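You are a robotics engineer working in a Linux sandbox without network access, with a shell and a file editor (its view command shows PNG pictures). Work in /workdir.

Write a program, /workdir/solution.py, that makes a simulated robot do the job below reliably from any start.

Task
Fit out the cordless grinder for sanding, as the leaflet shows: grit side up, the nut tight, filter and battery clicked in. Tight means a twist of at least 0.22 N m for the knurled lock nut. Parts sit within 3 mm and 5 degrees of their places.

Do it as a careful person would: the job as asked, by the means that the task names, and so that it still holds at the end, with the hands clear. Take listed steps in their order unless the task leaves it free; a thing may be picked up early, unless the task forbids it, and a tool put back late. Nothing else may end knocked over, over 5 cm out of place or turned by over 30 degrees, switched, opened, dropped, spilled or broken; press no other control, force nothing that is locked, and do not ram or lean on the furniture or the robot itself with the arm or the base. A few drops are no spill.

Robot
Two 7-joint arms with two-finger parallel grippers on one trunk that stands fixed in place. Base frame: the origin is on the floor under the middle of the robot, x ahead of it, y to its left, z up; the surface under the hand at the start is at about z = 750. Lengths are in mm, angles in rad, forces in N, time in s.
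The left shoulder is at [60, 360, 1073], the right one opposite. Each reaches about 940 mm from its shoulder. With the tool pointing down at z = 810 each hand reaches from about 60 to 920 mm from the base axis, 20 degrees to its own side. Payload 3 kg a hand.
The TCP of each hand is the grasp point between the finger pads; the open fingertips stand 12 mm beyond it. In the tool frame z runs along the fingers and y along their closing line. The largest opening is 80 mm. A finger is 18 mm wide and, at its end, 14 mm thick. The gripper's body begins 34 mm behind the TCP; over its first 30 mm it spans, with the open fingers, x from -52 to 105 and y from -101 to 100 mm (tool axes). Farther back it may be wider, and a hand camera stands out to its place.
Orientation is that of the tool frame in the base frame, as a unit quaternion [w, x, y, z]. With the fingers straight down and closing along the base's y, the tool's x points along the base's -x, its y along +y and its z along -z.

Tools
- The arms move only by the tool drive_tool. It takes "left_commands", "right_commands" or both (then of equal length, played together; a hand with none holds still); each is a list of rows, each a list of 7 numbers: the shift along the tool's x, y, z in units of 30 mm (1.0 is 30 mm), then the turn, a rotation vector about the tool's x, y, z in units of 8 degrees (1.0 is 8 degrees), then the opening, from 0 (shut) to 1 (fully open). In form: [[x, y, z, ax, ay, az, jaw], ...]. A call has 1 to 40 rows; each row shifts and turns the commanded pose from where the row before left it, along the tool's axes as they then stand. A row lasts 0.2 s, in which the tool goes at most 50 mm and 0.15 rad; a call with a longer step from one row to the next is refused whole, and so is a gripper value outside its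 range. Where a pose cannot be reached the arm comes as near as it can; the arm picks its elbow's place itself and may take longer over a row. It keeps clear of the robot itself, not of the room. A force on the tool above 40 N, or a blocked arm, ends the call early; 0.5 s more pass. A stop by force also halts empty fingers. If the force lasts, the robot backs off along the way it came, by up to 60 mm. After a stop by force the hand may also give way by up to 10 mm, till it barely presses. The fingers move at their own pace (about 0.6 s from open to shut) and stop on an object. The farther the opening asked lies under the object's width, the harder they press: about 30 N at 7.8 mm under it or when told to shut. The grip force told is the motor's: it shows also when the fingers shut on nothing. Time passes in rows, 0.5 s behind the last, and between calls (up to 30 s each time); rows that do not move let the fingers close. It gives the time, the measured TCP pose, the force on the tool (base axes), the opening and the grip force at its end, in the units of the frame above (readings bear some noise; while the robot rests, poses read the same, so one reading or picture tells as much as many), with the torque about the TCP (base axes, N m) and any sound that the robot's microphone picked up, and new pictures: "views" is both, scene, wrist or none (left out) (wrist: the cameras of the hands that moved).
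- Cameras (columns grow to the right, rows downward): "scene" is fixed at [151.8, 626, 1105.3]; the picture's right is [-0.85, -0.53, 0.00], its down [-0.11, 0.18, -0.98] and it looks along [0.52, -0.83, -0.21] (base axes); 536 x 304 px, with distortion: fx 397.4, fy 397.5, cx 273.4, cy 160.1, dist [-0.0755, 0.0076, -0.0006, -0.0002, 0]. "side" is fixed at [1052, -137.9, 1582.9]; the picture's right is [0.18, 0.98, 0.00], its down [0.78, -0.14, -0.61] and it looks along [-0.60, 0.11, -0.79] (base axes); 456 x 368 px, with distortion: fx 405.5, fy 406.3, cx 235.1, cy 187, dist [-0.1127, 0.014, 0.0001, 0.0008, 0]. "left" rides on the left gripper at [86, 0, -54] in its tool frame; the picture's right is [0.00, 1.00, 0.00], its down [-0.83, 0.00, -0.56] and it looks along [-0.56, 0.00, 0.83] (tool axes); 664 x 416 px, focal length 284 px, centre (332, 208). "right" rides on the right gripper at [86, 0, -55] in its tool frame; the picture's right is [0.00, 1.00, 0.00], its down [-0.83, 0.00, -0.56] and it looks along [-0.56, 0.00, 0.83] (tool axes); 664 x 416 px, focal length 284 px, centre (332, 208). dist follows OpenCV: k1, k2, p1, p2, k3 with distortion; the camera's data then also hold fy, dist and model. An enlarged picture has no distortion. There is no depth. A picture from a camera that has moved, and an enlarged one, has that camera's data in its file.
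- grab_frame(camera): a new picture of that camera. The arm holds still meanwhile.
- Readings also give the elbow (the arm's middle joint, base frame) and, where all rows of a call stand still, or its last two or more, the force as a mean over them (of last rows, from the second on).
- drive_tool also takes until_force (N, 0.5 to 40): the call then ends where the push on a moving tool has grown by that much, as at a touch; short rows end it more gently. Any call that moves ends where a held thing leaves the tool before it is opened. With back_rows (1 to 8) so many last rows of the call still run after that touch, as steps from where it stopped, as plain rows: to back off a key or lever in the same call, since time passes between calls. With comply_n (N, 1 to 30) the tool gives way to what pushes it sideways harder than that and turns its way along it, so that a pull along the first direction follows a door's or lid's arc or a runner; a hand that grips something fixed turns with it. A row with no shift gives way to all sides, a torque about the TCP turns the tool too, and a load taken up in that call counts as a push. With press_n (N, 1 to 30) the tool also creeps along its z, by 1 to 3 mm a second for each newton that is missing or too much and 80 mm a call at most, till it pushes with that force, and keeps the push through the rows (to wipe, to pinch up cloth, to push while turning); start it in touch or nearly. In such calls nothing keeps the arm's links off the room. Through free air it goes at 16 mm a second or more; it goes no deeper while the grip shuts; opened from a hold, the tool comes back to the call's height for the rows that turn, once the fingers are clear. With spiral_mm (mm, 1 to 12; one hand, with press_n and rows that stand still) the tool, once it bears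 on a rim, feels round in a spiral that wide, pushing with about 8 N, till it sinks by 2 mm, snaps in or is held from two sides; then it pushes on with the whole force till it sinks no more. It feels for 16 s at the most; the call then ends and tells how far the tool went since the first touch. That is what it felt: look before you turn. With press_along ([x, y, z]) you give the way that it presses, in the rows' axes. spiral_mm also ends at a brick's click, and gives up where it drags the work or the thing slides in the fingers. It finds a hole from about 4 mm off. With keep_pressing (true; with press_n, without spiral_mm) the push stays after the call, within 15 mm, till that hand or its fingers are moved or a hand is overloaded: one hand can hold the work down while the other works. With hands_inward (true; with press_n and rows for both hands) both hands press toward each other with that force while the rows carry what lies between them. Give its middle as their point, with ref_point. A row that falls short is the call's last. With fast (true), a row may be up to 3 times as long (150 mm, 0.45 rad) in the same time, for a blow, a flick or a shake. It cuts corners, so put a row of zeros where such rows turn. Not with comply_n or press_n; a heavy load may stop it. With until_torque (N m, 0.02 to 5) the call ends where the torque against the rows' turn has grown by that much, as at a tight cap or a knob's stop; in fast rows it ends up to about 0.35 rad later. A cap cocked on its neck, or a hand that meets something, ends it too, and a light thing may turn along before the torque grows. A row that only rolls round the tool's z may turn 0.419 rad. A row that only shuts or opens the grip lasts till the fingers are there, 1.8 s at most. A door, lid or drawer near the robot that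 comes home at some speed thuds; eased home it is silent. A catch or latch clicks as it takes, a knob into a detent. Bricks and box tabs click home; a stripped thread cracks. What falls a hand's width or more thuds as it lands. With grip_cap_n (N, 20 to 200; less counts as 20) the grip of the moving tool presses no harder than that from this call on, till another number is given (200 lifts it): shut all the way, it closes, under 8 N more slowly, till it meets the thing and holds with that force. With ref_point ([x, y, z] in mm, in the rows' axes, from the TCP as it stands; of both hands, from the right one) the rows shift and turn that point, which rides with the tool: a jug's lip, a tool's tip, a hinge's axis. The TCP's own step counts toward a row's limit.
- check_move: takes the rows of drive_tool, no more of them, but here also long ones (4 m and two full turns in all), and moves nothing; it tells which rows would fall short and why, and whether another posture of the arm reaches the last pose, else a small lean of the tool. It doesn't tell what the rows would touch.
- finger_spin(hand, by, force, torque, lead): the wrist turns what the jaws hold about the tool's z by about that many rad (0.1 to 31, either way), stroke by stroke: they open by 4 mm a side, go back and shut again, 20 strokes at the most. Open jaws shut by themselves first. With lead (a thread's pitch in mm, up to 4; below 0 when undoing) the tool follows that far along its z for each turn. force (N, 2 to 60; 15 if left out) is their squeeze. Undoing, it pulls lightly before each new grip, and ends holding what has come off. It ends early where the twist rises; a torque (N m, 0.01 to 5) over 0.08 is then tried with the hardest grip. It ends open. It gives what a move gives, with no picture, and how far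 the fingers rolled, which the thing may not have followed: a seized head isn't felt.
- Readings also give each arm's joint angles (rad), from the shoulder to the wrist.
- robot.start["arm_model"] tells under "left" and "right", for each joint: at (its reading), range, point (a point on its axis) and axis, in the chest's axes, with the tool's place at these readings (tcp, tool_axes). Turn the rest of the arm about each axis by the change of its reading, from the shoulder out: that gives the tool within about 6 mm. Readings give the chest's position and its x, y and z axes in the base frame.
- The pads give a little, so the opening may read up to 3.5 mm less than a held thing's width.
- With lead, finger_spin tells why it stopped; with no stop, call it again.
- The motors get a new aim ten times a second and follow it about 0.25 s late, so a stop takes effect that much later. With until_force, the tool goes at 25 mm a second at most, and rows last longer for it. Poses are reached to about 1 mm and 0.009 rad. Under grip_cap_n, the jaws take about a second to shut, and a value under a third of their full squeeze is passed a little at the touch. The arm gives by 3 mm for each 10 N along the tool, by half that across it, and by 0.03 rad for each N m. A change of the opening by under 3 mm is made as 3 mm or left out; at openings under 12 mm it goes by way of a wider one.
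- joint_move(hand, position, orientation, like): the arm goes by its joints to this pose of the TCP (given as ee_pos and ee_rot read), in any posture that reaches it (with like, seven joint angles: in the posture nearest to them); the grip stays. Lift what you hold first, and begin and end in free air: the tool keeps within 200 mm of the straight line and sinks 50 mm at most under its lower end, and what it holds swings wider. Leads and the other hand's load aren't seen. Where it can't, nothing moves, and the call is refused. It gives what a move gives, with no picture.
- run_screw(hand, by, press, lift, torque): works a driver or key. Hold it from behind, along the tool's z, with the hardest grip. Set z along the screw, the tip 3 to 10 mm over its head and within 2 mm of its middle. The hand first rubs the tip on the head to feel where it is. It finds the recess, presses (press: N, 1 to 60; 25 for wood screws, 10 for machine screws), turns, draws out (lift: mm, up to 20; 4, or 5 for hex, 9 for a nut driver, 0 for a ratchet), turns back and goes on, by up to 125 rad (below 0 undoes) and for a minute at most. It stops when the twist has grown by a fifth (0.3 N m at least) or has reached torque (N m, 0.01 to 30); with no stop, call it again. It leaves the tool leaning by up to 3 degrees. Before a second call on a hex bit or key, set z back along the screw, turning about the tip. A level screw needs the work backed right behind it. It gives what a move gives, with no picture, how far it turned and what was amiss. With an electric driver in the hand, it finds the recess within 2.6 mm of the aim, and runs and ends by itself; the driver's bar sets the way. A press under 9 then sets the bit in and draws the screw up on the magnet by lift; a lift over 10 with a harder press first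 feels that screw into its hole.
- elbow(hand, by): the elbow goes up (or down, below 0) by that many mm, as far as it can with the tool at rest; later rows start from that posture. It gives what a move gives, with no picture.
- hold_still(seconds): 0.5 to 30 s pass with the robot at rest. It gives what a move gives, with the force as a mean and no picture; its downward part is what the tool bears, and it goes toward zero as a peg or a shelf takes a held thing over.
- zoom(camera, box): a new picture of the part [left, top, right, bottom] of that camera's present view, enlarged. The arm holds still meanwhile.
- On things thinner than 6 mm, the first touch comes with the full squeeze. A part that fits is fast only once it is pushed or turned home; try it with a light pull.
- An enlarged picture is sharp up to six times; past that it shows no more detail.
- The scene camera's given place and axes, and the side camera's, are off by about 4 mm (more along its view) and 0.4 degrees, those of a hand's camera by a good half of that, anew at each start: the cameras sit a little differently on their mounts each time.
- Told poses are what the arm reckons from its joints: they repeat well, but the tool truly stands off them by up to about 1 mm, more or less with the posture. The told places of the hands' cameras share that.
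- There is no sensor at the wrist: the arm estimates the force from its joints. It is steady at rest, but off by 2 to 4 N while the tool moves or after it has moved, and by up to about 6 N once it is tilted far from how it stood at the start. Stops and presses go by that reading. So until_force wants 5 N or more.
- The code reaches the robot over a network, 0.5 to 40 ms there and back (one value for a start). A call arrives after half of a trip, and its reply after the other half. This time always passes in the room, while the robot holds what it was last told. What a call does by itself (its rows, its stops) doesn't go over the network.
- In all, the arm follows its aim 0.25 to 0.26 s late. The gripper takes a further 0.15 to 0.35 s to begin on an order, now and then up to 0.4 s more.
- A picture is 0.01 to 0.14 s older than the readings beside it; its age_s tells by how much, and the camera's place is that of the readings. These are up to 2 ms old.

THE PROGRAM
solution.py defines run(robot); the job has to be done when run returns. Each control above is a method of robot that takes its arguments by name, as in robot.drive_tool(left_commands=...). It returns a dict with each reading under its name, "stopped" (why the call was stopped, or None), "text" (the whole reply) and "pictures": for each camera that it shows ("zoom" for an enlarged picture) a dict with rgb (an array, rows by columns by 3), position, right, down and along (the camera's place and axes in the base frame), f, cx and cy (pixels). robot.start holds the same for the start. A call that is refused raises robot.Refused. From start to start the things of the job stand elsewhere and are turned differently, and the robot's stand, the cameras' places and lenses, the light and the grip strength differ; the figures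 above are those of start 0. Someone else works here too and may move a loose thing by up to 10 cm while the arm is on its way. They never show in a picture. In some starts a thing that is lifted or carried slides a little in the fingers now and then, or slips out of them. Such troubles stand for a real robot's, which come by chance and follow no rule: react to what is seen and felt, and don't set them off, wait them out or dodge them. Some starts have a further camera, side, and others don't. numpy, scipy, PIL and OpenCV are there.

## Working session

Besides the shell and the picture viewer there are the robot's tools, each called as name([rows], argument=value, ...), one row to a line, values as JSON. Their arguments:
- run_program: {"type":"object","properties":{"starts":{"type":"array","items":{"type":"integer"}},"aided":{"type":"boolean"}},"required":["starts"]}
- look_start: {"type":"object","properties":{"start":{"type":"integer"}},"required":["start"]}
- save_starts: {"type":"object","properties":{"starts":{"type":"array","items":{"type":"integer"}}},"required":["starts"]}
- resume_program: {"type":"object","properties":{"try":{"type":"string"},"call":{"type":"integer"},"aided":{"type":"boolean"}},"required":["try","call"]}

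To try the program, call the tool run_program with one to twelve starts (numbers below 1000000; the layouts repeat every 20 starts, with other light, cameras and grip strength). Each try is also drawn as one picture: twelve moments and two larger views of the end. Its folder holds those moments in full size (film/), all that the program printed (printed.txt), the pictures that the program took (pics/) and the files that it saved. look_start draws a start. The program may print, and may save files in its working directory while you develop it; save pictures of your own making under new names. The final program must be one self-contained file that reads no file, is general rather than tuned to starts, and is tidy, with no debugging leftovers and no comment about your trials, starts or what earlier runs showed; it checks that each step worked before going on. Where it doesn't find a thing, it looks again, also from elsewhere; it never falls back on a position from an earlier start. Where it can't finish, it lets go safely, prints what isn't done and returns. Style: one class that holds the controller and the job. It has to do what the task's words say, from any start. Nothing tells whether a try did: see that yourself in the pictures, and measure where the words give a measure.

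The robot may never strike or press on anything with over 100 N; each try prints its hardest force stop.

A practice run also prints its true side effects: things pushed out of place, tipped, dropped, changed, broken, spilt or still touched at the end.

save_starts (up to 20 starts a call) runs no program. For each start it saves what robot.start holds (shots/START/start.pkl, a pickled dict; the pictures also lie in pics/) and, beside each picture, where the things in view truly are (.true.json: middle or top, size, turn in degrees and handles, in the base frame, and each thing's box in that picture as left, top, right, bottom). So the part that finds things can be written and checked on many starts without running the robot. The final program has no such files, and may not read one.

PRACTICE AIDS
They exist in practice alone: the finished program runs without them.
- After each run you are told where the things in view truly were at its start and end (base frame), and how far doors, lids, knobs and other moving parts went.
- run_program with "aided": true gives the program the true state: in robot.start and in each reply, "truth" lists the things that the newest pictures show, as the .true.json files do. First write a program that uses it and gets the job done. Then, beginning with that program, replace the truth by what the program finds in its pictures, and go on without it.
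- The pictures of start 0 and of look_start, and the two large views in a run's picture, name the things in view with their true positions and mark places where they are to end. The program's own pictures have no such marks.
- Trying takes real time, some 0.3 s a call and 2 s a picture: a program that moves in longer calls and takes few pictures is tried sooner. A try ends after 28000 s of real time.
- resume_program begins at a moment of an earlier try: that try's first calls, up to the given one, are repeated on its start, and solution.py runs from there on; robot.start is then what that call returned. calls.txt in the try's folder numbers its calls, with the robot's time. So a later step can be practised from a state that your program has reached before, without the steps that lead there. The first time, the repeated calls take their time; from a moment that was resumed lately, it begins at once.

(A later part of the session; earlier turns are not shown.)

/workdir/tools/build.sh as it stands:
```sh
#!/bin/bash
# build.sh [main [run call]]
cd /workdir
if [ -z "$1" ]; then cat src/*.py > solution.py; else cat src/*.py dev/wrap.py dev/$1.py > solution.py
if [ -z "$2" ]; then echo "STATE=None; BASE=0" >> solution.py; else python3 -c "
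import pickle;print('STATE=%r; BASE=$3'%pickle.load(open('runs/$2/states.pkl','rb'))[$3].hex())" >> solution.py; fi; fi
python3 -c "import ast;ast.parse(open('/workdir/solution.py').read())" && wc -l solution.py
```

View /workdir/runs/068_start401/film.png

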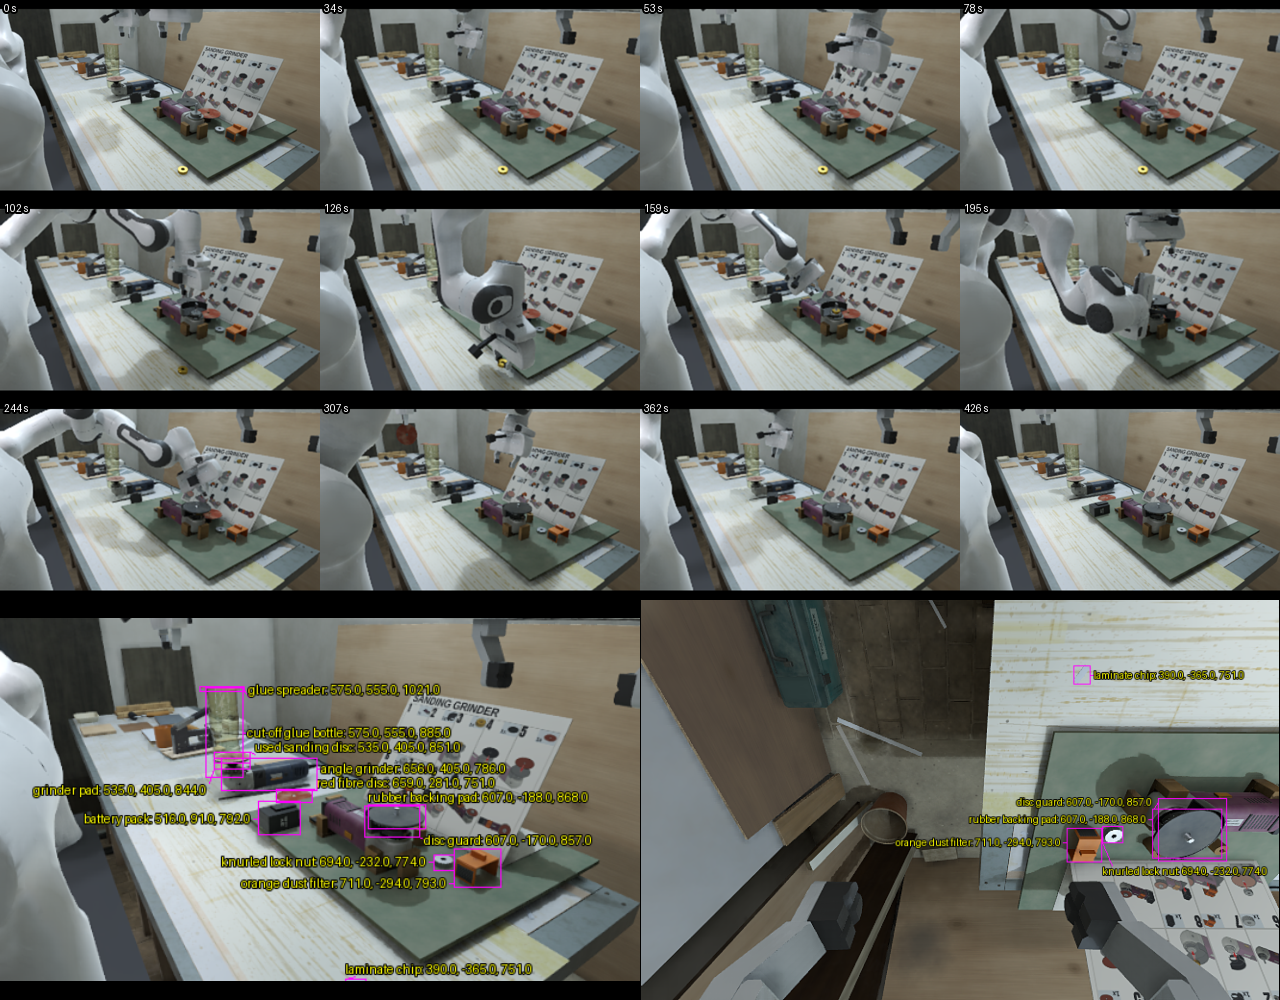

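View /workdir/runs/068_start404/film.png

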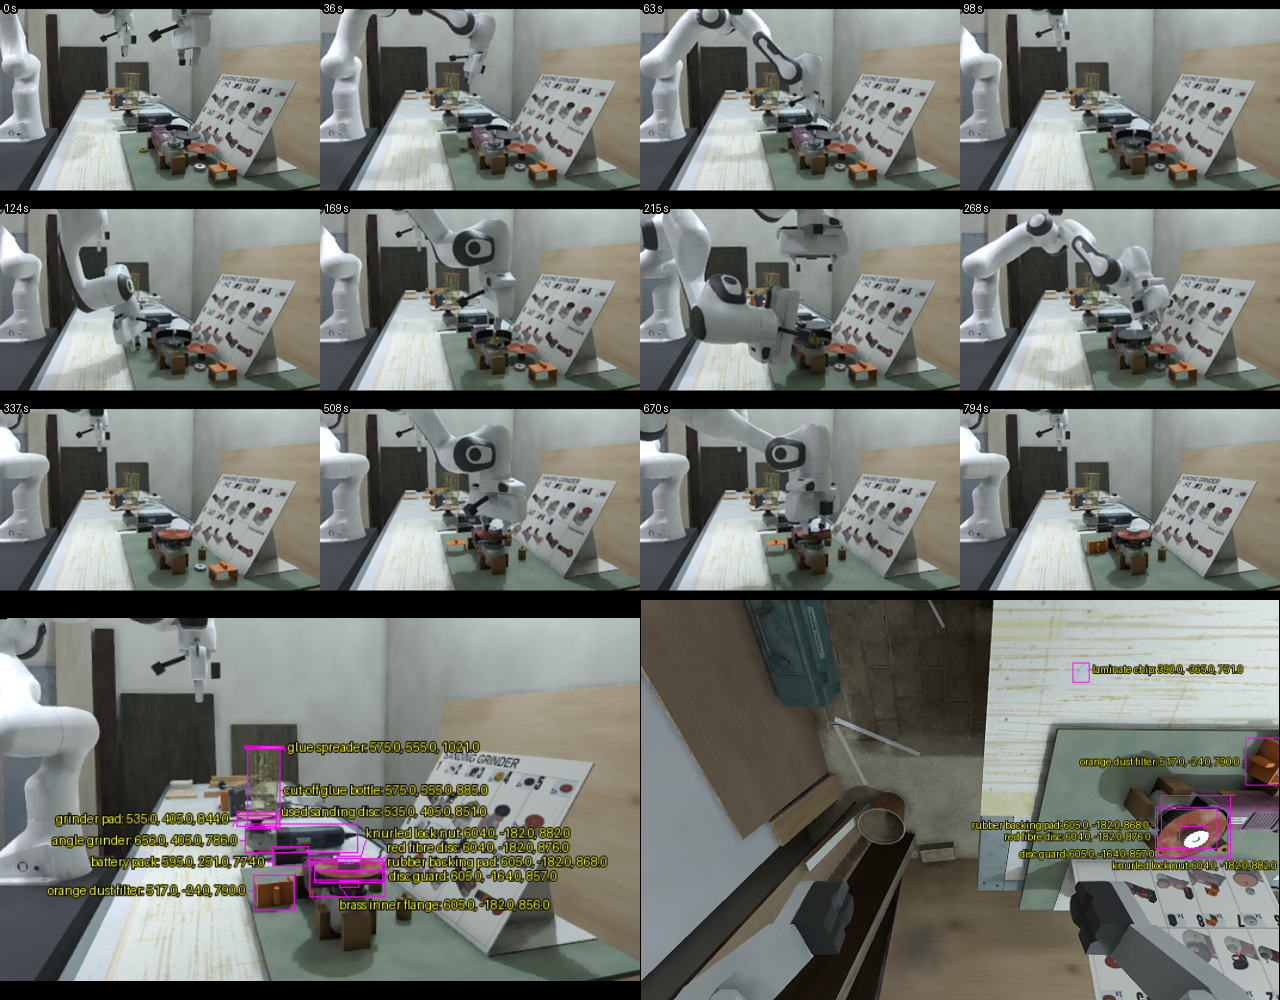

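```bash
cd /workdir; ls runs/068_start401 runs/068_start401/film; ls runs/068_start401/pics | wc -l; head -c 1500 runs/068_start401/calls.txt; echo; cat dev/wrap.py dev/m_all.py dev/m_one.py; cat tools/lg.sh; ls dev tools
```

```text
runs/068_start401:
calls.txt
film
film.png
pics
printed.txt
solution.py

runs/068_start401/film:
00_0s.png
01_34s.png
02_53s.png
03_78s.png
04_102s.png
05_126s.png
06_159s.png
07_195s.png
08_244s.png
09_307s.png
10_362s.png
11_426s.png
224
1 1.1 s drive_tool
2 1.1 s grab_frame
3 1.3 s grab_frame
4 2.3 s drive_tool
5 2.3 s grab_frame
6 2.4 s grab_frame
7 4.4 s check_move
8 7.7 s drive_tool
9 7.7 s check_move
10 9.2 s drive_tool
11 9.2 s grab_frame
12 9.3 s zoom
13 15.6 s zoom
14 25.6 s zoom
15 34.4 s zoom
16 35.3 s zoom
17 35.8 s zoom
18 38.4 s zoom
19 39.1 s zoom
20 41.4 s zoom
21 45.1 s check_move
22 48.0 s drive_tool
23 48.1 s check_move
24 51.2 s drive_tool
25 51.2 s grab_frame
26 51.3 s zoom
27 53.2 s zoom
28 56.7 s zoom
29 59.0 s zoom
30 59.9 s check_move
31 63.0 s drive_tool
32 63.2 s check_move
33 67.1 s drive_tool
34 67.1 s grab_frame
35 67.2 s zoom
36 69.8 s drive_tool
37 72.6 s drive_tool
38 74.1 s drive_tool
39 75.6 s drive_tool
40 75.7 s zoom
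41 76.7 s check_move
42 78.4 s drive_tool
43 85.9 s drive_tool
44 86.9 s drive_tool
45 86.9 s zoom
46 87.6 s grab_frame
47 89.5 s drive_tool
48 89.5 s zoom
49 90.2 s grab_frame
50 91.0 s drive_tool
51 91.0 s zoom
52 91.8 s grab_frame
53 92.6 s drive_tool
54 96.3 s drive_tool
55 96.4 s zoom
56 98.7 s drive_tool
57 100.2 s drive_tool
58 101.6 s drive_tool
59 101.6 s zoom
60 102.3 s check_move
61 104.4 s drive_tool
62 110.3 s drive_tool
63 111.0 s drive_tool
64 111.2 s check_move
65 114.9 s drive_tool
66 114.9 s grab_frame
67 115.0 s zoom
68 115.5 s check_move
69 118.4 s drive_tool
70 118.5 s grab_frame
71 118.5 s zoom
72 120.2 s drive_tool
73 122.9 s drive_tool
74 124.4 s drive_tool
75 126.0 s drive_tool
76 126.0 s zoom
77 126.2 s check_move
78 127.9 s drive_tool


# ======== dev only
import pickle as _pk, time as _time, traceback as _tb, zlib as _z
np.set_printoptions(precision=2, suppress=True, linewidth=170)
class Rec:
    def __init__(s,robot): s.r=robot; s.start=robot.start; s.Refused=robot.Refused; s.log=[]; s.truth={}; s.note(robot.start); s.t0=_time.time(); s.tcall=0; s.out=[]; s.states={}; s.job=None
    def note(s,r):
        for t in r.get('truth') or []: s.truth[t['name']]=t
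    def __getattr__(s,n):
        def f(**k):
            t=_time.time()
            try: r=getattr(s.r,n)(**k)
            except s.Refused as e: s.log.append((n,k,str(e))); s.say('REFUSED',n,str(e)[:200]); raise
            s.tcall+=_time.time()-t
            s.log.append((n,k,r)); s.note(r)
            return r
        return f
    def say(s,*a): s.out.append('[%d] '%(len(s.log)+BASE)+' '.join(str(x) for x in a))
    def save(s):
        if 'replay' in vars(s.r): print('\n'.join(s.out)); return
        def slim(r):
            if isinstance(r,str): return r
            r=dict(r); r['pictures']={c:{k:v for k,v in p.items() if k!='rgb'} for c,p in (r.get('pictures') or {}).items()}; return r
        _pk.dump((slim(s.start),[(n,k,slim(r)) for n,k,r in s.log]),open('rec.pkl','wb'))
        if s.job: snap(s,s.job); _pk.dump(s.states,open('states.pkl','wb'))
        s.say('real %.0f s, in calls %.0f'%(_time.time()-s.t0,s.tcall))
        open('log.txt','w').write('\n'.join(s.out)+'\n')
TN={'guard':'disc guard','flange':'brass inner flange','backing pad':'rubber backing pad','fibre disc':'red fibre disc','lock nut':'knurled lock nut','filter':'orange dust filter','battery':'battery pack'}
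def cmp(rb,part,f):
    t=rb.truth.get(TN[part.name])
    if f is None: return 'None'
    c=apply(f.pose,part.middle); fw=-f.pose[:3,1]
    return '%s merit %.2f at %s yaw %.1f tilt %.1f'%(part.name,f.merit,c,np.degrees(np.arctan2(fw[1],fw[0])),angle(f.pose[:3,2],Z))+(' | err %s true yaw %s tilt %s'%(c-t['centre'],t['yaw'],t['tilt']) if t else '')
def run(robot):
    rb=Rec(robot)
    try: main(rb)
    except Exception: print(_tb.format_exc()[-100:]); rb.say('TRACE',[(f.name,f.lineno) for f in _tb.extract_tb(__import__('sys').exc_info()[2]) if f.name!='g'],_tb.format_exc().splitlines()[-1])
    finally: rb.save()
def short(v):
    if isinstance(v,np.ndarray) and v.shape==(4,4): return '<%s %s>'%(v[:3,3].round(1),rotvec(v).round(1))
    if hasattr(v,'name') and hasattr(v,'solids'): return v.name
    if hasattr(v,'rgb'): return 'view'
    if callable(v): return ''
    if hasattr(v,'roll'): return '{%s %s d%d w%.0f r%d %s}'%(v.hand,short(v.grip.pose),v.depth,v.grip.width,v.roll,short(v.target))
    if isinstance(v,Record): return '{'+' '.join('%s=%s'%(k,short(x)) for k,x in vars(v).items())+'}'
    if isinstance(v,(list,tuple)): return '['+','.join(short(x) for x in v[:4])+']'
    if isinstance(v,float): return '%.2f'%v
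    return str(v)
QUIET='touches attempt call tool_of rows drive go grip things obstacles body_room finger_room room_at in_reach routes picture awkwardness choose_grip spare_places carrying held_place use park off_post off_rest nudge height_over leads_on plan_watch follow_route mishap effort shows ways_to_lie loose_parts neighbours is_on_post levelled take_stock'.split()
def snap(rb,j):
    d={k:v for k,v in vars(j).items() if k!='robot' and not callable(v)}
    d['reading']={k:v for k,v in j.reading.items() if k.startswith(('left','right'))}
    if j.held: d['held']=Record(**{**vars(j.held),'part':j.held.part.name})
    rb.states[len(rb.log)+BASE]=_z.compress(_pk.dumps(d))
def traced(rb):
    rb.start={'pictures':{},**rb.start}; j=GrinderJob(rb); depth=[0]; rb.job=j
    if STATE:
        d=_pk.loads(_z.decompress(bytes.fromhex(STATE))); vars(j).update(d); j.reading.update(rb.start); rb.start=dict(j.reading)
        j.lost.update({p.name:apply(inverse(j.kit),j.tool[:3,3]) for p in PARTS if p.name not in j.places and p.name not in j.lost and not (j.held and j.held.part==p.name)})
        if j.held: j.held.part=[p for p in PARTS if p.name==j.held.part][0]; j.hand=j.held.hand
    def wrap(n,f):
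        def g(*a,**k):
            t=_time.time(); i=len(rb.out); rb.say(' '*depth[0]+n,*map(short,a)); depth[0]+=1; k0=j.kit; c0=len(rb.log)
            try: r=f(*a,**k)
            except RuntimeError as e: rb.out[i]+=' !! '+str(e).split('; the comm')[0][-50:]; raise
            finally: depth[0]-=1
            x=''
            if n in('sight_kit','sight_spindle'): p=apply(inverse(k0)@j.tool,30*Z); x='moved %s kit %s s%.2f n%d'%(apply(j.kit,p)-apply(k0,p),short(j.kit),FIT[0].support,FIT[0].count)
            if n=='sight_held': x='in hand %s at %s m%.2f'%(short(j.held.pose),short(j.held_place()),LAST[0].merit)
            if n=='settle': x='%d calls, at %s'%(len(rb.log)-c0,short(j.held_place()))
            if n=='travel': x='%d calls room %.0f j %s'%(len(rb.log)-c0,j.room_at(a[0]),np.round(j.reading[j.hand+'_joint angles'],1))
            if n in('search','inspect'): x=short(j.places.get(a[0].name))
            if n=='sight': x='%s %s m%.2f n%d'%(r,short(j.places[a[0].name]),BEST[0].merit,BEST[0].count)
            elif r is not None and not x: x=short(r)
            rb.out[i]+=' -> '+x+(' (%.0fs)'%(_time.time()-t) if _time.time()-t>4 else '')
            return r
        return g
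    for n,f in vars(GrinderJob).items():
        if callable(f) and n[0]!='_' and n not in QUIET: setattr(j,n,wrap(n,getattr(j,n)))
    c=j.call
    def call(control,**k):
        snap(rb,j); r=c(control,**k); h=j.hand
        if control in('grab_frame','zoom'): return r
        if control=='check_move':
            if 'fall short' in r['text']: rb.say(' '*depth[0]+'CHECK',r['text'][:230].replace('\n',' ').replace('(1 is at the shoulder)','').replace('another posture of the arm reaches the last pose','AP').replace('hand would fall short',''))
            return r
        o={a:b for a,b in k.items() if 'commands' not in a}; F=np.array(r[h+'_force'])
        extra={a:b for a,b in r.items() if not a.startswith(('left','right','chest')) and not a.startswith('stopped') and a not in('clock','text','pictures','truth','stops so far')}
        if o or r['stopped'] or extra or np.abs(F).max()>6 or abs(r[h+'_opening']-OP.get(h,0))>.5:
            rb.say(' '*depth[0]+'*',control if control!='drive_tool' else h,o or '',apply(inverse(j.kit if j.kit is not None else np.eye(4)),j.tool[:3,3]).round(1),'F',F,'o',r[h+'_opening'],extra or '',(r['stopped'] or '').replace('the force on the tool changed by as much as was asked','TOUCH').split('; the commanded')[0])
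        OP[h]=r[h+'_opening']
        return r
    j.call=call
    return j
LAST=[None]; OP={}; FIT=[None]
_fit=fit
def fit(*a,**k):
    FIT[0]=_fit(*a,**k); return FIT[0]
_rate=rate
def rate(*a):
    LAST[0]=_rate(*a); return LAST[0]
BEST=[None]
def _keep(f):
    def g(*a,**k):
        BEST[0]=f(*a,**k); return BEST[0]
    return g
best_pose=_keep(best_pose); polish=_keep(polish)
LEN={'guard':450,'flange':300,'backing pad':520,'fibre disc':480,'lock nut':280,'filter':380,'battery':220}
def chaos(rb,j,odds,seed=0):
    """practice: let parts fall on the way"""
    rng=np.random.default_rng([seed,int(np.sum(rb.start['pictures']['scene']['rgb'])) if rb.start.get('pictures',{}).get('scene') else 0])
    left={n:rng.uniform(0,LEN[n]) for n in odds if rng.random()<odds[n]}; on=[0]; tr,dr=j.travel,j.drive
    def travel(g):
        on[0]=1
        try: tr(g)
        finally: on[0]=0
    def drive(*poses,**k):
        n=j.held.part.name if j.loaded and on[0] else None
        if n in left:
            way=[j.tool]+subdivide([j.tool,*poses],20,7)
            for i in range(1,len(way)):
                left[n]-=gap(way[i-1],way[i])[0]
                if left[n]<0:
                    del left[n]; dr(*way[1:i+1],**k); rb.say('DROP',n,short(j.held_place()))
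                    snap(rb,j); rb.drive_tool(**{j.hand+'_commands':[[0]*6+[1]]*8})
                    if n=='guard': return j.drive(frame(40*Z)@j.tool)
                    return j.grip(0)
        return dr(*poses,**k)
    j.travel,j.drive=travel,drive
    return left
def main(rb):
    traced(rb).run()
def main(rb):
    j=traced(rb); part=[p for p in PARTS if p.name not in j.fitted][0]
    step=dict(zip([p.name for p in PARTS],(j.fit_guard, j.slide_on, j.lay_on, j.lay_on, j.screw_on, j.click_in, j.click_in)))[part.name]
    global ATTEMPTS; ATTEMPTS=5
    j.recover(part.by_rim)
    if not j.held: j.find(part)
    j.attempt(j.install,part,step)
#!/bin/bash
# lg.sh run [from-pattern]
sed -e 's/\([^] ]\)  */\1 /g; s/\[ /[/g; s/ \]/]/g; s/ -> $//; s/\]  */] /g' /workdir/runs/$1/log.txt | cut -c1-${W:-210}
dev:
base.py
e1.py
e2.py
e3.py
e4.py
e5.py
m_a.py
m_all.py
m_b.py
m_c.py
m_chaos.py
m_chaos2.py
m_chaos3.py
m_collect.py
m_d.py
m_drop.py
m_e.py
m_f.py
m_g.py
m_h.py
m_idle.py
m_level.py
m_one.py
m_pick.py
m_push.py
m_spin.py
m_survey.py
m_tight.py
solution_053.py
solution_068.py
src_053
wrap.py

tools:
build.sh
carry.py
cases.py
core.py
cover.py
ed.py
fake.py
first.pkl
grid.py
lg.sh
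measure.py
merits.py
mont.py
moved.sh
ortho.py
rimf.py
show.py
slides.py
slips.py
t_bend.py
t_drop.py
t_find.py
t_held.py
t_joint.py
t_kit.py
t_mount.py
t_peak.py
t_plan.py
t_route.py
t_search.py
t_spots.py
tr.py
truth.py
txt.py
```

```bash
cd /workdir && cat tools/mont.py; ls runs/068_start401/pics | grep png | tr '\n' ' '; echo; awk '$2>205 && $2<345' runs/068_start401/calls.txt | tr '\n' ';' | sed 's/ s / /g; s/drive_tool/D/g; s/check_move/C/g'; tools/build.sh m_all
```

```text
import sys,cv2,numpy as np
# mont.py out cols scale flip files...
out,cols,sc,flip=sys.argv[1],int(sys.argv[2]),float(sys.argv[3]),int(sys.argv[4])
ims=[]
for f in sys.argv[5:]:
    i=cv2.imread(f)
    if flip: i=i[::-1,::-1].copy()
    i=cv2.resize(i,None,fx=sc,fy=sc,interpolation=cv2.INTER_CUBIC if sc>1 else cv2.INTER_AREA)
    cv2.putText(i,f[-36:-4],(3,12),0,0.42,(0,255,255),1); ims.append(i)
H=max(i.shape[0] for i in ims);W=max(i.shape[1] for i in ims)
rows=-(-len(ims)//cols);M=np.zeros((rows*H,cols*W,3),np.uint8)
for k,i in enumerate(ims): M[k//cols*H:k//cols*H+i.shape[0],k%cols*W:k%cols*W+i.shape[1]]=i
cv2.imwrite(out,M)
000_left.png 000_right.png 000_scene.png 000_side.png 002_left.png 003_left.png 005_right.png 006_right.png 012_left.png 013_zoom.png 014_zoom.png 016_zoom.png 018_zoom.png 020_zoom.png 021_zoom.png 022_zoom.png 023_zoom.png 024_zoom.png 031_right.png 032_zoom.png 033_zoom.png 035_zoom.png 036_zoom.png 043_left.png 044_zoom.png 050_zoom.png 057_zoom.png 058_left.png 060_zoom.png 061_left.png 064_zoom.png 065_left.png 069_zoom.png 074_zoom.png 082_right.png 083_zoom.png 087_right.png 088_zoom.png 094_zoom.png 099_zoom.png 100_right.png 102_zoom.png 103_right.png 108_zoom.png 111_zoom.png 118_left.png 119_zoom.png 132_zoom.png 141_right.png 142_zoom.png 145_zoom.png 146_zoom.png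 147_zoom.png 155_zoom.png 156_zoom.png 159_zoom.png 160_zoom.png 162_zoom.png 163_zoom.png 167_zoom.png 175_left.png 176_zoom.png 196_right.png 197_zoom.png 198_zoom.png 203_left.png 204_zoom.png 205_zoom.png 223_right.png 224_zoom.png 225_zoom.png 228_right.png 229_zoom.png 230_zoom.png 234_right.png 235_zoom.png 236_zoom.png 239_right.png 240_zoom.png 241_zoom.png 244_right.png 245_zoom.png 252_left.png 253_zoom.png 254_zoom.png 257_left.png 258_zoom.png 259_zoom.png 274_left.png 275_zoom.png 276_zoom.png 277_zoom.png 278_zoom.png 282_left.png 283_zoom.png 288_zoom.png 292_zoom.png 294_zoom.png 295_left.png 297_zoom.png 298_left.png 301_zoom.png 302_left.png 310_left.png 311_zoom.png 312_zoom.png 315_left.png 316_zoom.png 318_left.png 319_zoom.png 322_left.png 323_zoom.png 
136 205.4 D;137 205.4 zoom;138 205.4 zoom;139 206.6 D;140 209.2 D;141 209.2 zoom;142 209.5 C;143 212.4 D;144 217.1 C;145 218.5 D;146 223.4 D;147 225.3 D;148 225.3 grab_frame;149 225.4 zoom;150 227.0 D;151 229.8 D;152 230.9 D;153 232.8 D;154 234.2 D;155 235.7 D;156 237.0 D;157 238.6 D;158 242.7 D;159 244.4 D;160 244.7 C;161 250.2 D;162 250.9 D;163 255.9 joint_move;164 256.1 C;165 260.0 D;166 260.0 grab_frame;167 260.1 zoom;168 260.3 zoom;169 264.9 C;170 268.2 D;171 268.4 C;172 272.3 D;173 272.3 grab_frame;174 272.4 zoom;175 272.6 zoom;176 274.2 D;177 277.0 D;178 278.1 D;179 279.8 D;180 281.1 D;181 282.7 D;182 284.8 D;183 286.3 D;184 291.2 D;185 292.9 D;186 293.2 C;187 297.9 D;188 298.7 D;189 298.8 C;190 302.1 D;191 302.1 grab_frame;192 302.4 zoom;193 302.6 zoom;194 303.0 C;195 304.9 D;196 304.9 grab_frame;197 305.0 zoom;198 305.2 zoom;199 306.6 C;200 308.9 D;201 308.9 grab_frame;202 309.0 zoom;203 309.1 zoom;204 309.5 C;205 311.5 D;206 311.5 grab_frame;207 311.6 zoom;208 312.1 zoom;209 312.4 C;210 314.2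 D;211 314.2 grab_frame;212 314.3 zoom;213 314.7 C;214 317.9 D;215 318.0 C;216 321.1 D;217 323.9 D;218 324.0 grab_frame;219 324.1 zoom;220 332.8 zoom;221 336.9 C;222 338.5 D;223 338.5 grab_frame;224 338.6 zoom;225 338.8 zoom;226 340.8 D;227 343.5 D;228 344.7 D;2024 solution.py
```

run_program(starts=[401,404])

```text
start 401: the program ran to its end; ended at 758 s after 412 calls; force stops 0; side effects: none; picture: runs/069_start401/film.png
truly, at the start (base frame, mm): disc guard middle [688.0, 264.0, 770.0], turned 152.0 degrees; brass inner flange middle [449.0, -310.0, 754.0], turned 130.0 degrees; rubber backing pad middle [715.0, 0.0, 803.0], turned -90.0 degrees; red fibre disc middle [715.0, -135.0, 805.0], turned -90.0 degrees; knurled lock nut middle [692.0, -223.0, 774.0], turned 76.0 degrees; orange dust filter middle [710.0, -285.0, 793.0], turned -90.0 degrees; battery pack middle [572.0, 237.0, 787.0], turned 90.0 degrees; used sanding disc middle [535.0, 405.0, 851.0], turned -90.0 degrees; grinder pad middle [535.0, 405.0, 844.0], turned to 0.0 degrees (shut 0.0, open 360.0); cordless grinder middle [604.0, -71.0, 833.0], turned -90.0 degrees; glue spreader middle [575.0, 555.0, 1021.0], turned -65.0 degrees; flat file middle [605.0, 325.0, 752.0], turned 3.0 degrees; angle grinder middle [656.0, 405.0, 786.0], turned 180.0 degrees; cut-off glue bottle middle [575.0, 555.0, 885.0], turned -90.0 degrees; laminate chip middle [390.0, -365.0, 751.0], turned -30.0 degrees; grinder kit board middle [720.0, -85.0, 785.0], turned -90.0 degrees
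truly, at the end (base frame, mm): disc guard middle [605.0, -162.0, 857.0], turned -89.0 degrees; brass inner flange middle [606.0, -180.0, 856.0], turned 128.0 degrees; rubber backing pad middle [605.0, -180.0, 868.0], turned 1.0 degrees; red fibre disc middle [604.0, -180.0, 876.0], turned 9.0 degrees; knurled lock nut middle [605.0, -180.0, 882.0], turned 69.0 degrees; orange dust filter middle [605.0, -30.0, 831.0], turned -90.0 degrees; battery pack middle [605.0, 45.0, 822.0], turned -90.0 degrees; glue spreader middle [575.0, 555.0, 1021.0], turned -65.0 degrees; used sanding disc middle [535.0, 405.0, 851.0], turned -90.0 degrees; grinder pad middle [535.0, 405.0, 844.0], turned to 0.0 degrees (shut 0.0, open 360.0); cut-off glue bottle middle [575.0, 555.0, 885.0], turned -90.0 degrees; angle grinder middle [656.0, 405.0, 786.0], turned 180.0 degrees; laminate chip middle [390.0, -365.0, 751.0], turned -30.0 degrees
truly, parts that move: grinder pad turns from 0 (shut) to 360 (open) degrees: 0 at the start, 0 to 0 on the way, 0 at the end; spindle lock button slides from 0 (shut) to 4 (open) mm: -0 at the start, -0 to -0 on the way, -0 at the end
Trouble: the right hand fell short by 7 mm.
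Fitting the filter: the filter is no longer where it was.
The grinder is fitted out.

start 404: the program ran to its end; ended at 891 s after 498 calls; force stops 0; side effects: none; picture: runs/069_start404/film.png
truly, at the start (base frame, mm): disc guard middle [710.0, 147.0, 785.0], turned -90.0 degrees; brass inner flange middle [539.0, -24.0, 772.0], turned 80.0 degrees; rubber backing pad middle [715.0, 0.0, 803.0], turned -90.0 degrees; red fibre disc middle [715.0, -135.0, 805.0], turned -90.0 degrees; knurled lock nut middle [676.0, -211.0, 774.0], turned 2.0 degrees; orange dust filter middle [710.0, -285.0, 793.0], turned -90.0 degrees; battery pack middle [595.0, 251.0, 774.0], turned 80.0 degrees; glue spreader middle [575.0, 555.0, 1021.0], turned -65.0 degrees; used sanding disc middle [535.0, 405.0, 851.0], turned -90.0 degrees; cordless grinder middle [604.0, -71.0, 833.0], turned -90.0 degrees; grinder pad middle [535.0, 405.0, 844.0], turned to 0.0 degrees (shut 0.0, open 360.0); grinder leaflet middle [866.0, -85.0, 901.0], turned -90.0 degrees; grinder kit board middle [720.0, -85.0, 785.0], turned -90.0 degrees; cut-off glue bottle middle [575.0, 555.0, 885.0], turned -90.0 degrees; angle grinder middle [656.0, 405.0, 786.0], turned 180.0 degrees; flat file middle [605.0, 325.0, 752.0], turned 3.0 degrees
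truly, at the end (base frame, mm): disc guard middle [607.0, -167.0, 857.0], turned -90.0 degrees; brass inner flange middle [607.0, -185.0, 856.0], turned 86.0 degrees; rubber backing pad middle [606.0, -185.0, 868.0], turned 3.0 degrees; red fibre disc middle [606.0, -186.0, 876.0], turned 32.0 degrees; knurled lock nut middle [607.0, -185.0, 882.0], turned -6.0 degrees; orange dust filter middle [608.0, -35.0, 831.0], turned -90.0 degrees; battery pack middle [608.0, 40.0, 822.0], turned -90.0 degrees; glue spreader middle [575.0, 555.0, 1021.0], turned -65.0 degrees; used sanding disc middle [535.0, 405.0, 851.0], turned -90.0 degrees; grinder pad middle [535.0, 405.0, 844.0], turned to 0.0 degrees (shut 0.0, open 360.0); cut-off glue bottle middle [575.0, 555.0, 885.0], turned -90.0 degrees; laminate chip middle [475.0, 485.0, 751.0], turned -65.0 degrees; angle grinder middle [656.0, 405.0, 786.0], turned 180.0 degrees; grinder switch middle [633.0, 439.0, 780.0], slid to 0.0 (shut 0.0, open 11.0); laminate chip middle [390.0, -365.0, 751.0], turned -30.0 degrees
truly, parts that move: grinder pad turns from 0 (shut) to 360 (open) degrees: 0 at the start, 0 to 0 on the way, 0 at the end; grinder switch slides from 0 (shut) to 11 (open) mm: 0 at the start, 0 to 0 on the way, 0 at the end
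Fitting the flange: the fingers did not get hold of the flange.
Fitting the flange: the flange is no longer where it was.
Fitting the fibre disc: the fingers did not get hold of the fibre disc.
Fitting the fibre disc: the fingers did not get hold of the fibre disc.
The grinder is fitted out.
```

```bash
cd /workdir && tools/lg.sh 069_start404 | awk '/install fibre disc/,/install lock nut/' | grep -vE "travel|sight_kit" | head -75
```

```text
[171] install fibre disc -> (160s)
[171] is_fitted fibre disc -> False
[171] lay_on fibre disc !! the fingers did not get hold of the fibre disc
[171] fetch fibre disc !! the fingers did not get hold of the fibre disc
[171] approach fibre disc -> {left <[-6.1 22.9 7.8] [160.7 21.2 3.4]> d13 w55 r0 <[0. 0. 107.] [0. 0. 25.]>} (14s)
[171] plan_rim fibre disc -> {left <[-6.1 22.9 7.8] [160.7 21.2 3.4]> d13 w55 r0 <[0. 0. 107.] [0. 0. 25.]>} (5s)
[173] * left [-76.7 -36.8 187.8] F [-0.1 0.2 1.8] o 80.2 
[176] sight fibre disc -> True <[110.6 46.4 35.1] [0.2 0. -0.]> m0.96 n181
[178] * left [99.1 83. 84.] F [1.1 1.8 1.4] o 61.2 
[179] * left {'until_force': 9} [104.3 69.6 43.4] F [1.7 2.3 1.2] o 61.2 
[179] take_by_rim fibre disc {left <[-6.1 22.9 7.8] [160.7 21.2 3.4]> d13 w55 r0 <[0. 0. 107.] [0. 0. 25.]>} !! the fingers did not get hold of the fibre disc
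[180] * left [103.9 69.5 42.2] F [1.3 3.5 -0.4] o 55.1 
[181] * left [101.3 81.2 46.7] F [-0.1 0.4 0.8] o 30.0 
[182] * left [100.8 85.1 51.7] F [0.7 1.2 0.2] o 22.0 
[183] * left [99.4 86.3 54.7] F [-0.1 2.6 2.2] o 17.1 
[184] * left [99.6 86.1 59.9] F [2. 2.9 1.] o 14.1 
[185] * left [99.6 86.1 59.9] F [2. 2.8 0.9] o 0.0 
[186] * left {'until_force': 22} [104.8 67.6 87.3] F [0.4 2.9 0.8] o 0.0 
[187] * left {'until_force': 22} [105.2 67.5 117.5] F [0.6 2.2 0.7] o 0.0 
[187] recover
[187] find fibre disc -> (8s)
[187] survey [110.57 46.43 35.06] -> (8s)
[187] look_at [60. 46.43 0.] -> view (6s)
[193] sight fibre disc -> True <[109.9 43. 35.2] [-0. 0.1 -0.]> m0.96 n148
[194] sight filter -> True <[103.6 -105.2 -1.7] [0.2 0.4 0.]> m0.95 n251
[195] is_fitted fibre disc -> False
[195] lay_on fibre disc !! the fingers did not get hold of the fibre disc
[195] fetch fibre disc !! the fingers did not get hold of the fibre disc
[195] approach fibre disc -> {left <[2.1 23.6 7.8] [-7.7 -176.8 28.]> d13 w55 r180 <[0. 0. 107.] [0. 0. 25.]>} (16s)
[195] plan_rim fibre disc -> {left <[2.1 23.6 7.8] [-7.7 -176.8 28.]> d13 w55 r180 <[0. 0. 107.] [0. 0. 25.]>} (5s)
[200] * left [115.8 81.4 87.7] F [-2.2 1.7 2.7] o 80.2 
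[202] sight fibre disc -> True <[109.6 43.3 36.2] [-0. -0. -0.]> m0.96 n184
[204] * left [113. 81.5 84.7] F [1.5 1.3 1.7] o 61.2 
[205] * left {'until_force': 9} [111.2 67.6 44.8] F [1.4 1.9 2.3] o 61.2 
[205] take_by_rim fibre disc {left <[2.1 23.6 7.8] [-7.7 -176.8 28.]> d13 w55 r180 <[0. 0. 107.] [0. 0. 25.]>} !! the fingers did not get hold of the fibre disc
[206] * left [112. 67. 43.4] F [2.4 2.2 2.2] o 55.1 
[207] * left [112.5 76.5 48.3] F [2.2 2.2 1.5] o 35.0 
[208] * left [113.1 79.1 51.8] F [-0.2 1.7 -0.8] o 29.3 
[209] * left [112.4 82.8 56.7] F [0.3 1.6 0.2] o 22.0 
[210] * left [113.7 83.7 61.] F [0.9 2.8 1.1] o 17.1 
[211] * left [113.7 83.7 61.] F [1. 2.8 1.2] o 0.0 
[212] * left {'until_force': 22} [110.7 60.9 91.8] F [0.4 3. 1.7] o 0.0 
[213] * left {'until_force': 22} [110.4 60.3 120.7] F [1.9 1.8 -0.6] o 0.0 
[213] recover
[213] find fibre disc -> (6s)
[213] survey [109.62 43.33 36.23] -> (6s)
[213] look_at [60. 43.33 0.] -> view (5s)
[218] sight fibre disc -> True <[111.2 43.2 36.5] [0. 0.1 -0.]> m0.94 n155
[219] sight filter -> True <[105.7 -105.4 -1.2] [-0.1 -0.4 0.1]> m0.94 n269
[220] is_fitted fibre disc -> False
[220] lay_on fibre disc -> (93s)
[220] fetch fibre disc -> <[0. 0. 107.] [0. 0. 25.]> (42s)
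[220] approach fibre disc -> {left <[8.9 33.2 7.9] [-22.5 -170.7 39.4]> d13 w35 r180 <[0. 0. 107.] [0. 0. 25.]>} (15s)
[220] plan_rim fibre disc -> {left <[8.9 33.2 7.9] [-22.5 -170.7 39.4]> d13 w35 r180 <[0. 0. 107.] [0. 0. 25.]>} (5s)
[224] * left [124.6 98.1 83.4] F [-0.8 1.4 -0.3] o 79.4 
[226] sight fibre disc -> True <[109.9 43.2 36.2] [0.1 -0. -0.]> m0.97 n186
[228] * left [123.1 95.2 82.1] F [-0.9 2. 1.9] o 40.7 
[229] * left {'until_force': 9} [119.4 76.1 44.8] F [-0.8 3.3 2.4] o 40.7 
[229] take_by_rim fibre disc {left <[8.9 33.2 7.9] [-22.5 -170.7 39.4]> d13 w35 r180 <[0. 0. 107.] [0. 0. 25.]>} -> (27s)
[230] * left [118.9 76.1 43.3] F [2.1 1.2 2.1] o 34.6 
[231] * left [119.2 80. 48.6] F [1.1 1.7 0.8] o 26.6 
[232] * left [120.5 82. 51.8] F [-0.1 3.6 -0.1] o 22.4 
[233] * left [120.5 83.5 56.8] F [0.4 1.9 0.4] o 17.5 
[234] * left [121.3 84.7 60.8] F [0. 1.1 1.4] o 13.7 
[235] * left [121.4 82.9 65.1] F [1.2 0.1 6.] o 4.9 
[236] * left {'until_force': 22} [116.7 67.5 81.2] F [2.6 3.9 2.] o 0.8 
[237] * left {'until_force': 22} [116.1 67.4 110.8] F [1.2 2. 0.5] o 0.8 
[237] sight_held -> in hand <[0.7 1.1 49.6] [69.4 -69.2 69.4]> at <[107.7 39.7 70.5] [48.1 37. -96.7]> m0.95
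[242] watch_spindle -> (4s)
[246] sight_spindle view -> moved [-0.09 -0.03 0.] kit <[605.8 -185.8 768.7] [-0. -0. -0.2]> s0.90 n70
[251] sight_spindle view [1.50,1.50,1.50] -> moved [0.89 -0.42 0.05] kit <[606.7 -186.2 768.7] [-0. -0. -0.2]> s0.89 n85
[251] sight_held -> in hand <[4.6 1. 52.5] [69.3 -69.1 69.4]> at <[3.8 -1. 133.9] [-2.2 9.9 24.8]> m0.63
[253] settle <[0.3 0.1 115.7] [-2.2 9.8 24.9]> 6.33 -> 8 calls, at <[0.4 0.4 122.6] [-2.2 10. 25.3]> (6s)
[261] sight_held -> in hand <[4.3 1. 53.] [69.3 -69.2 69.4]> at <[0.8 0.9 122.6] [-2.2 10. 25.3]> m0.93
[263] settle <[0.3 0.1 115.7] [-2.2 9.8 24.9]> 6.33 -> 8 calls, at <[-0.5 1.3 122.6] [-1.7 9.8 25.3]> (5s)
```

```bash
cd /workdir/runs/068_start401/pics && python3 /workdir/tools/mont.py /tmp/a.png 3 0.75 0 175_left.png 176_zoom.png 196_right.png 197_zoom.png 203_left.png 204_zoom.png 223_right.png 252_left.png 257_left.png
```

```text
(no output)
```

View /tmp/a.png

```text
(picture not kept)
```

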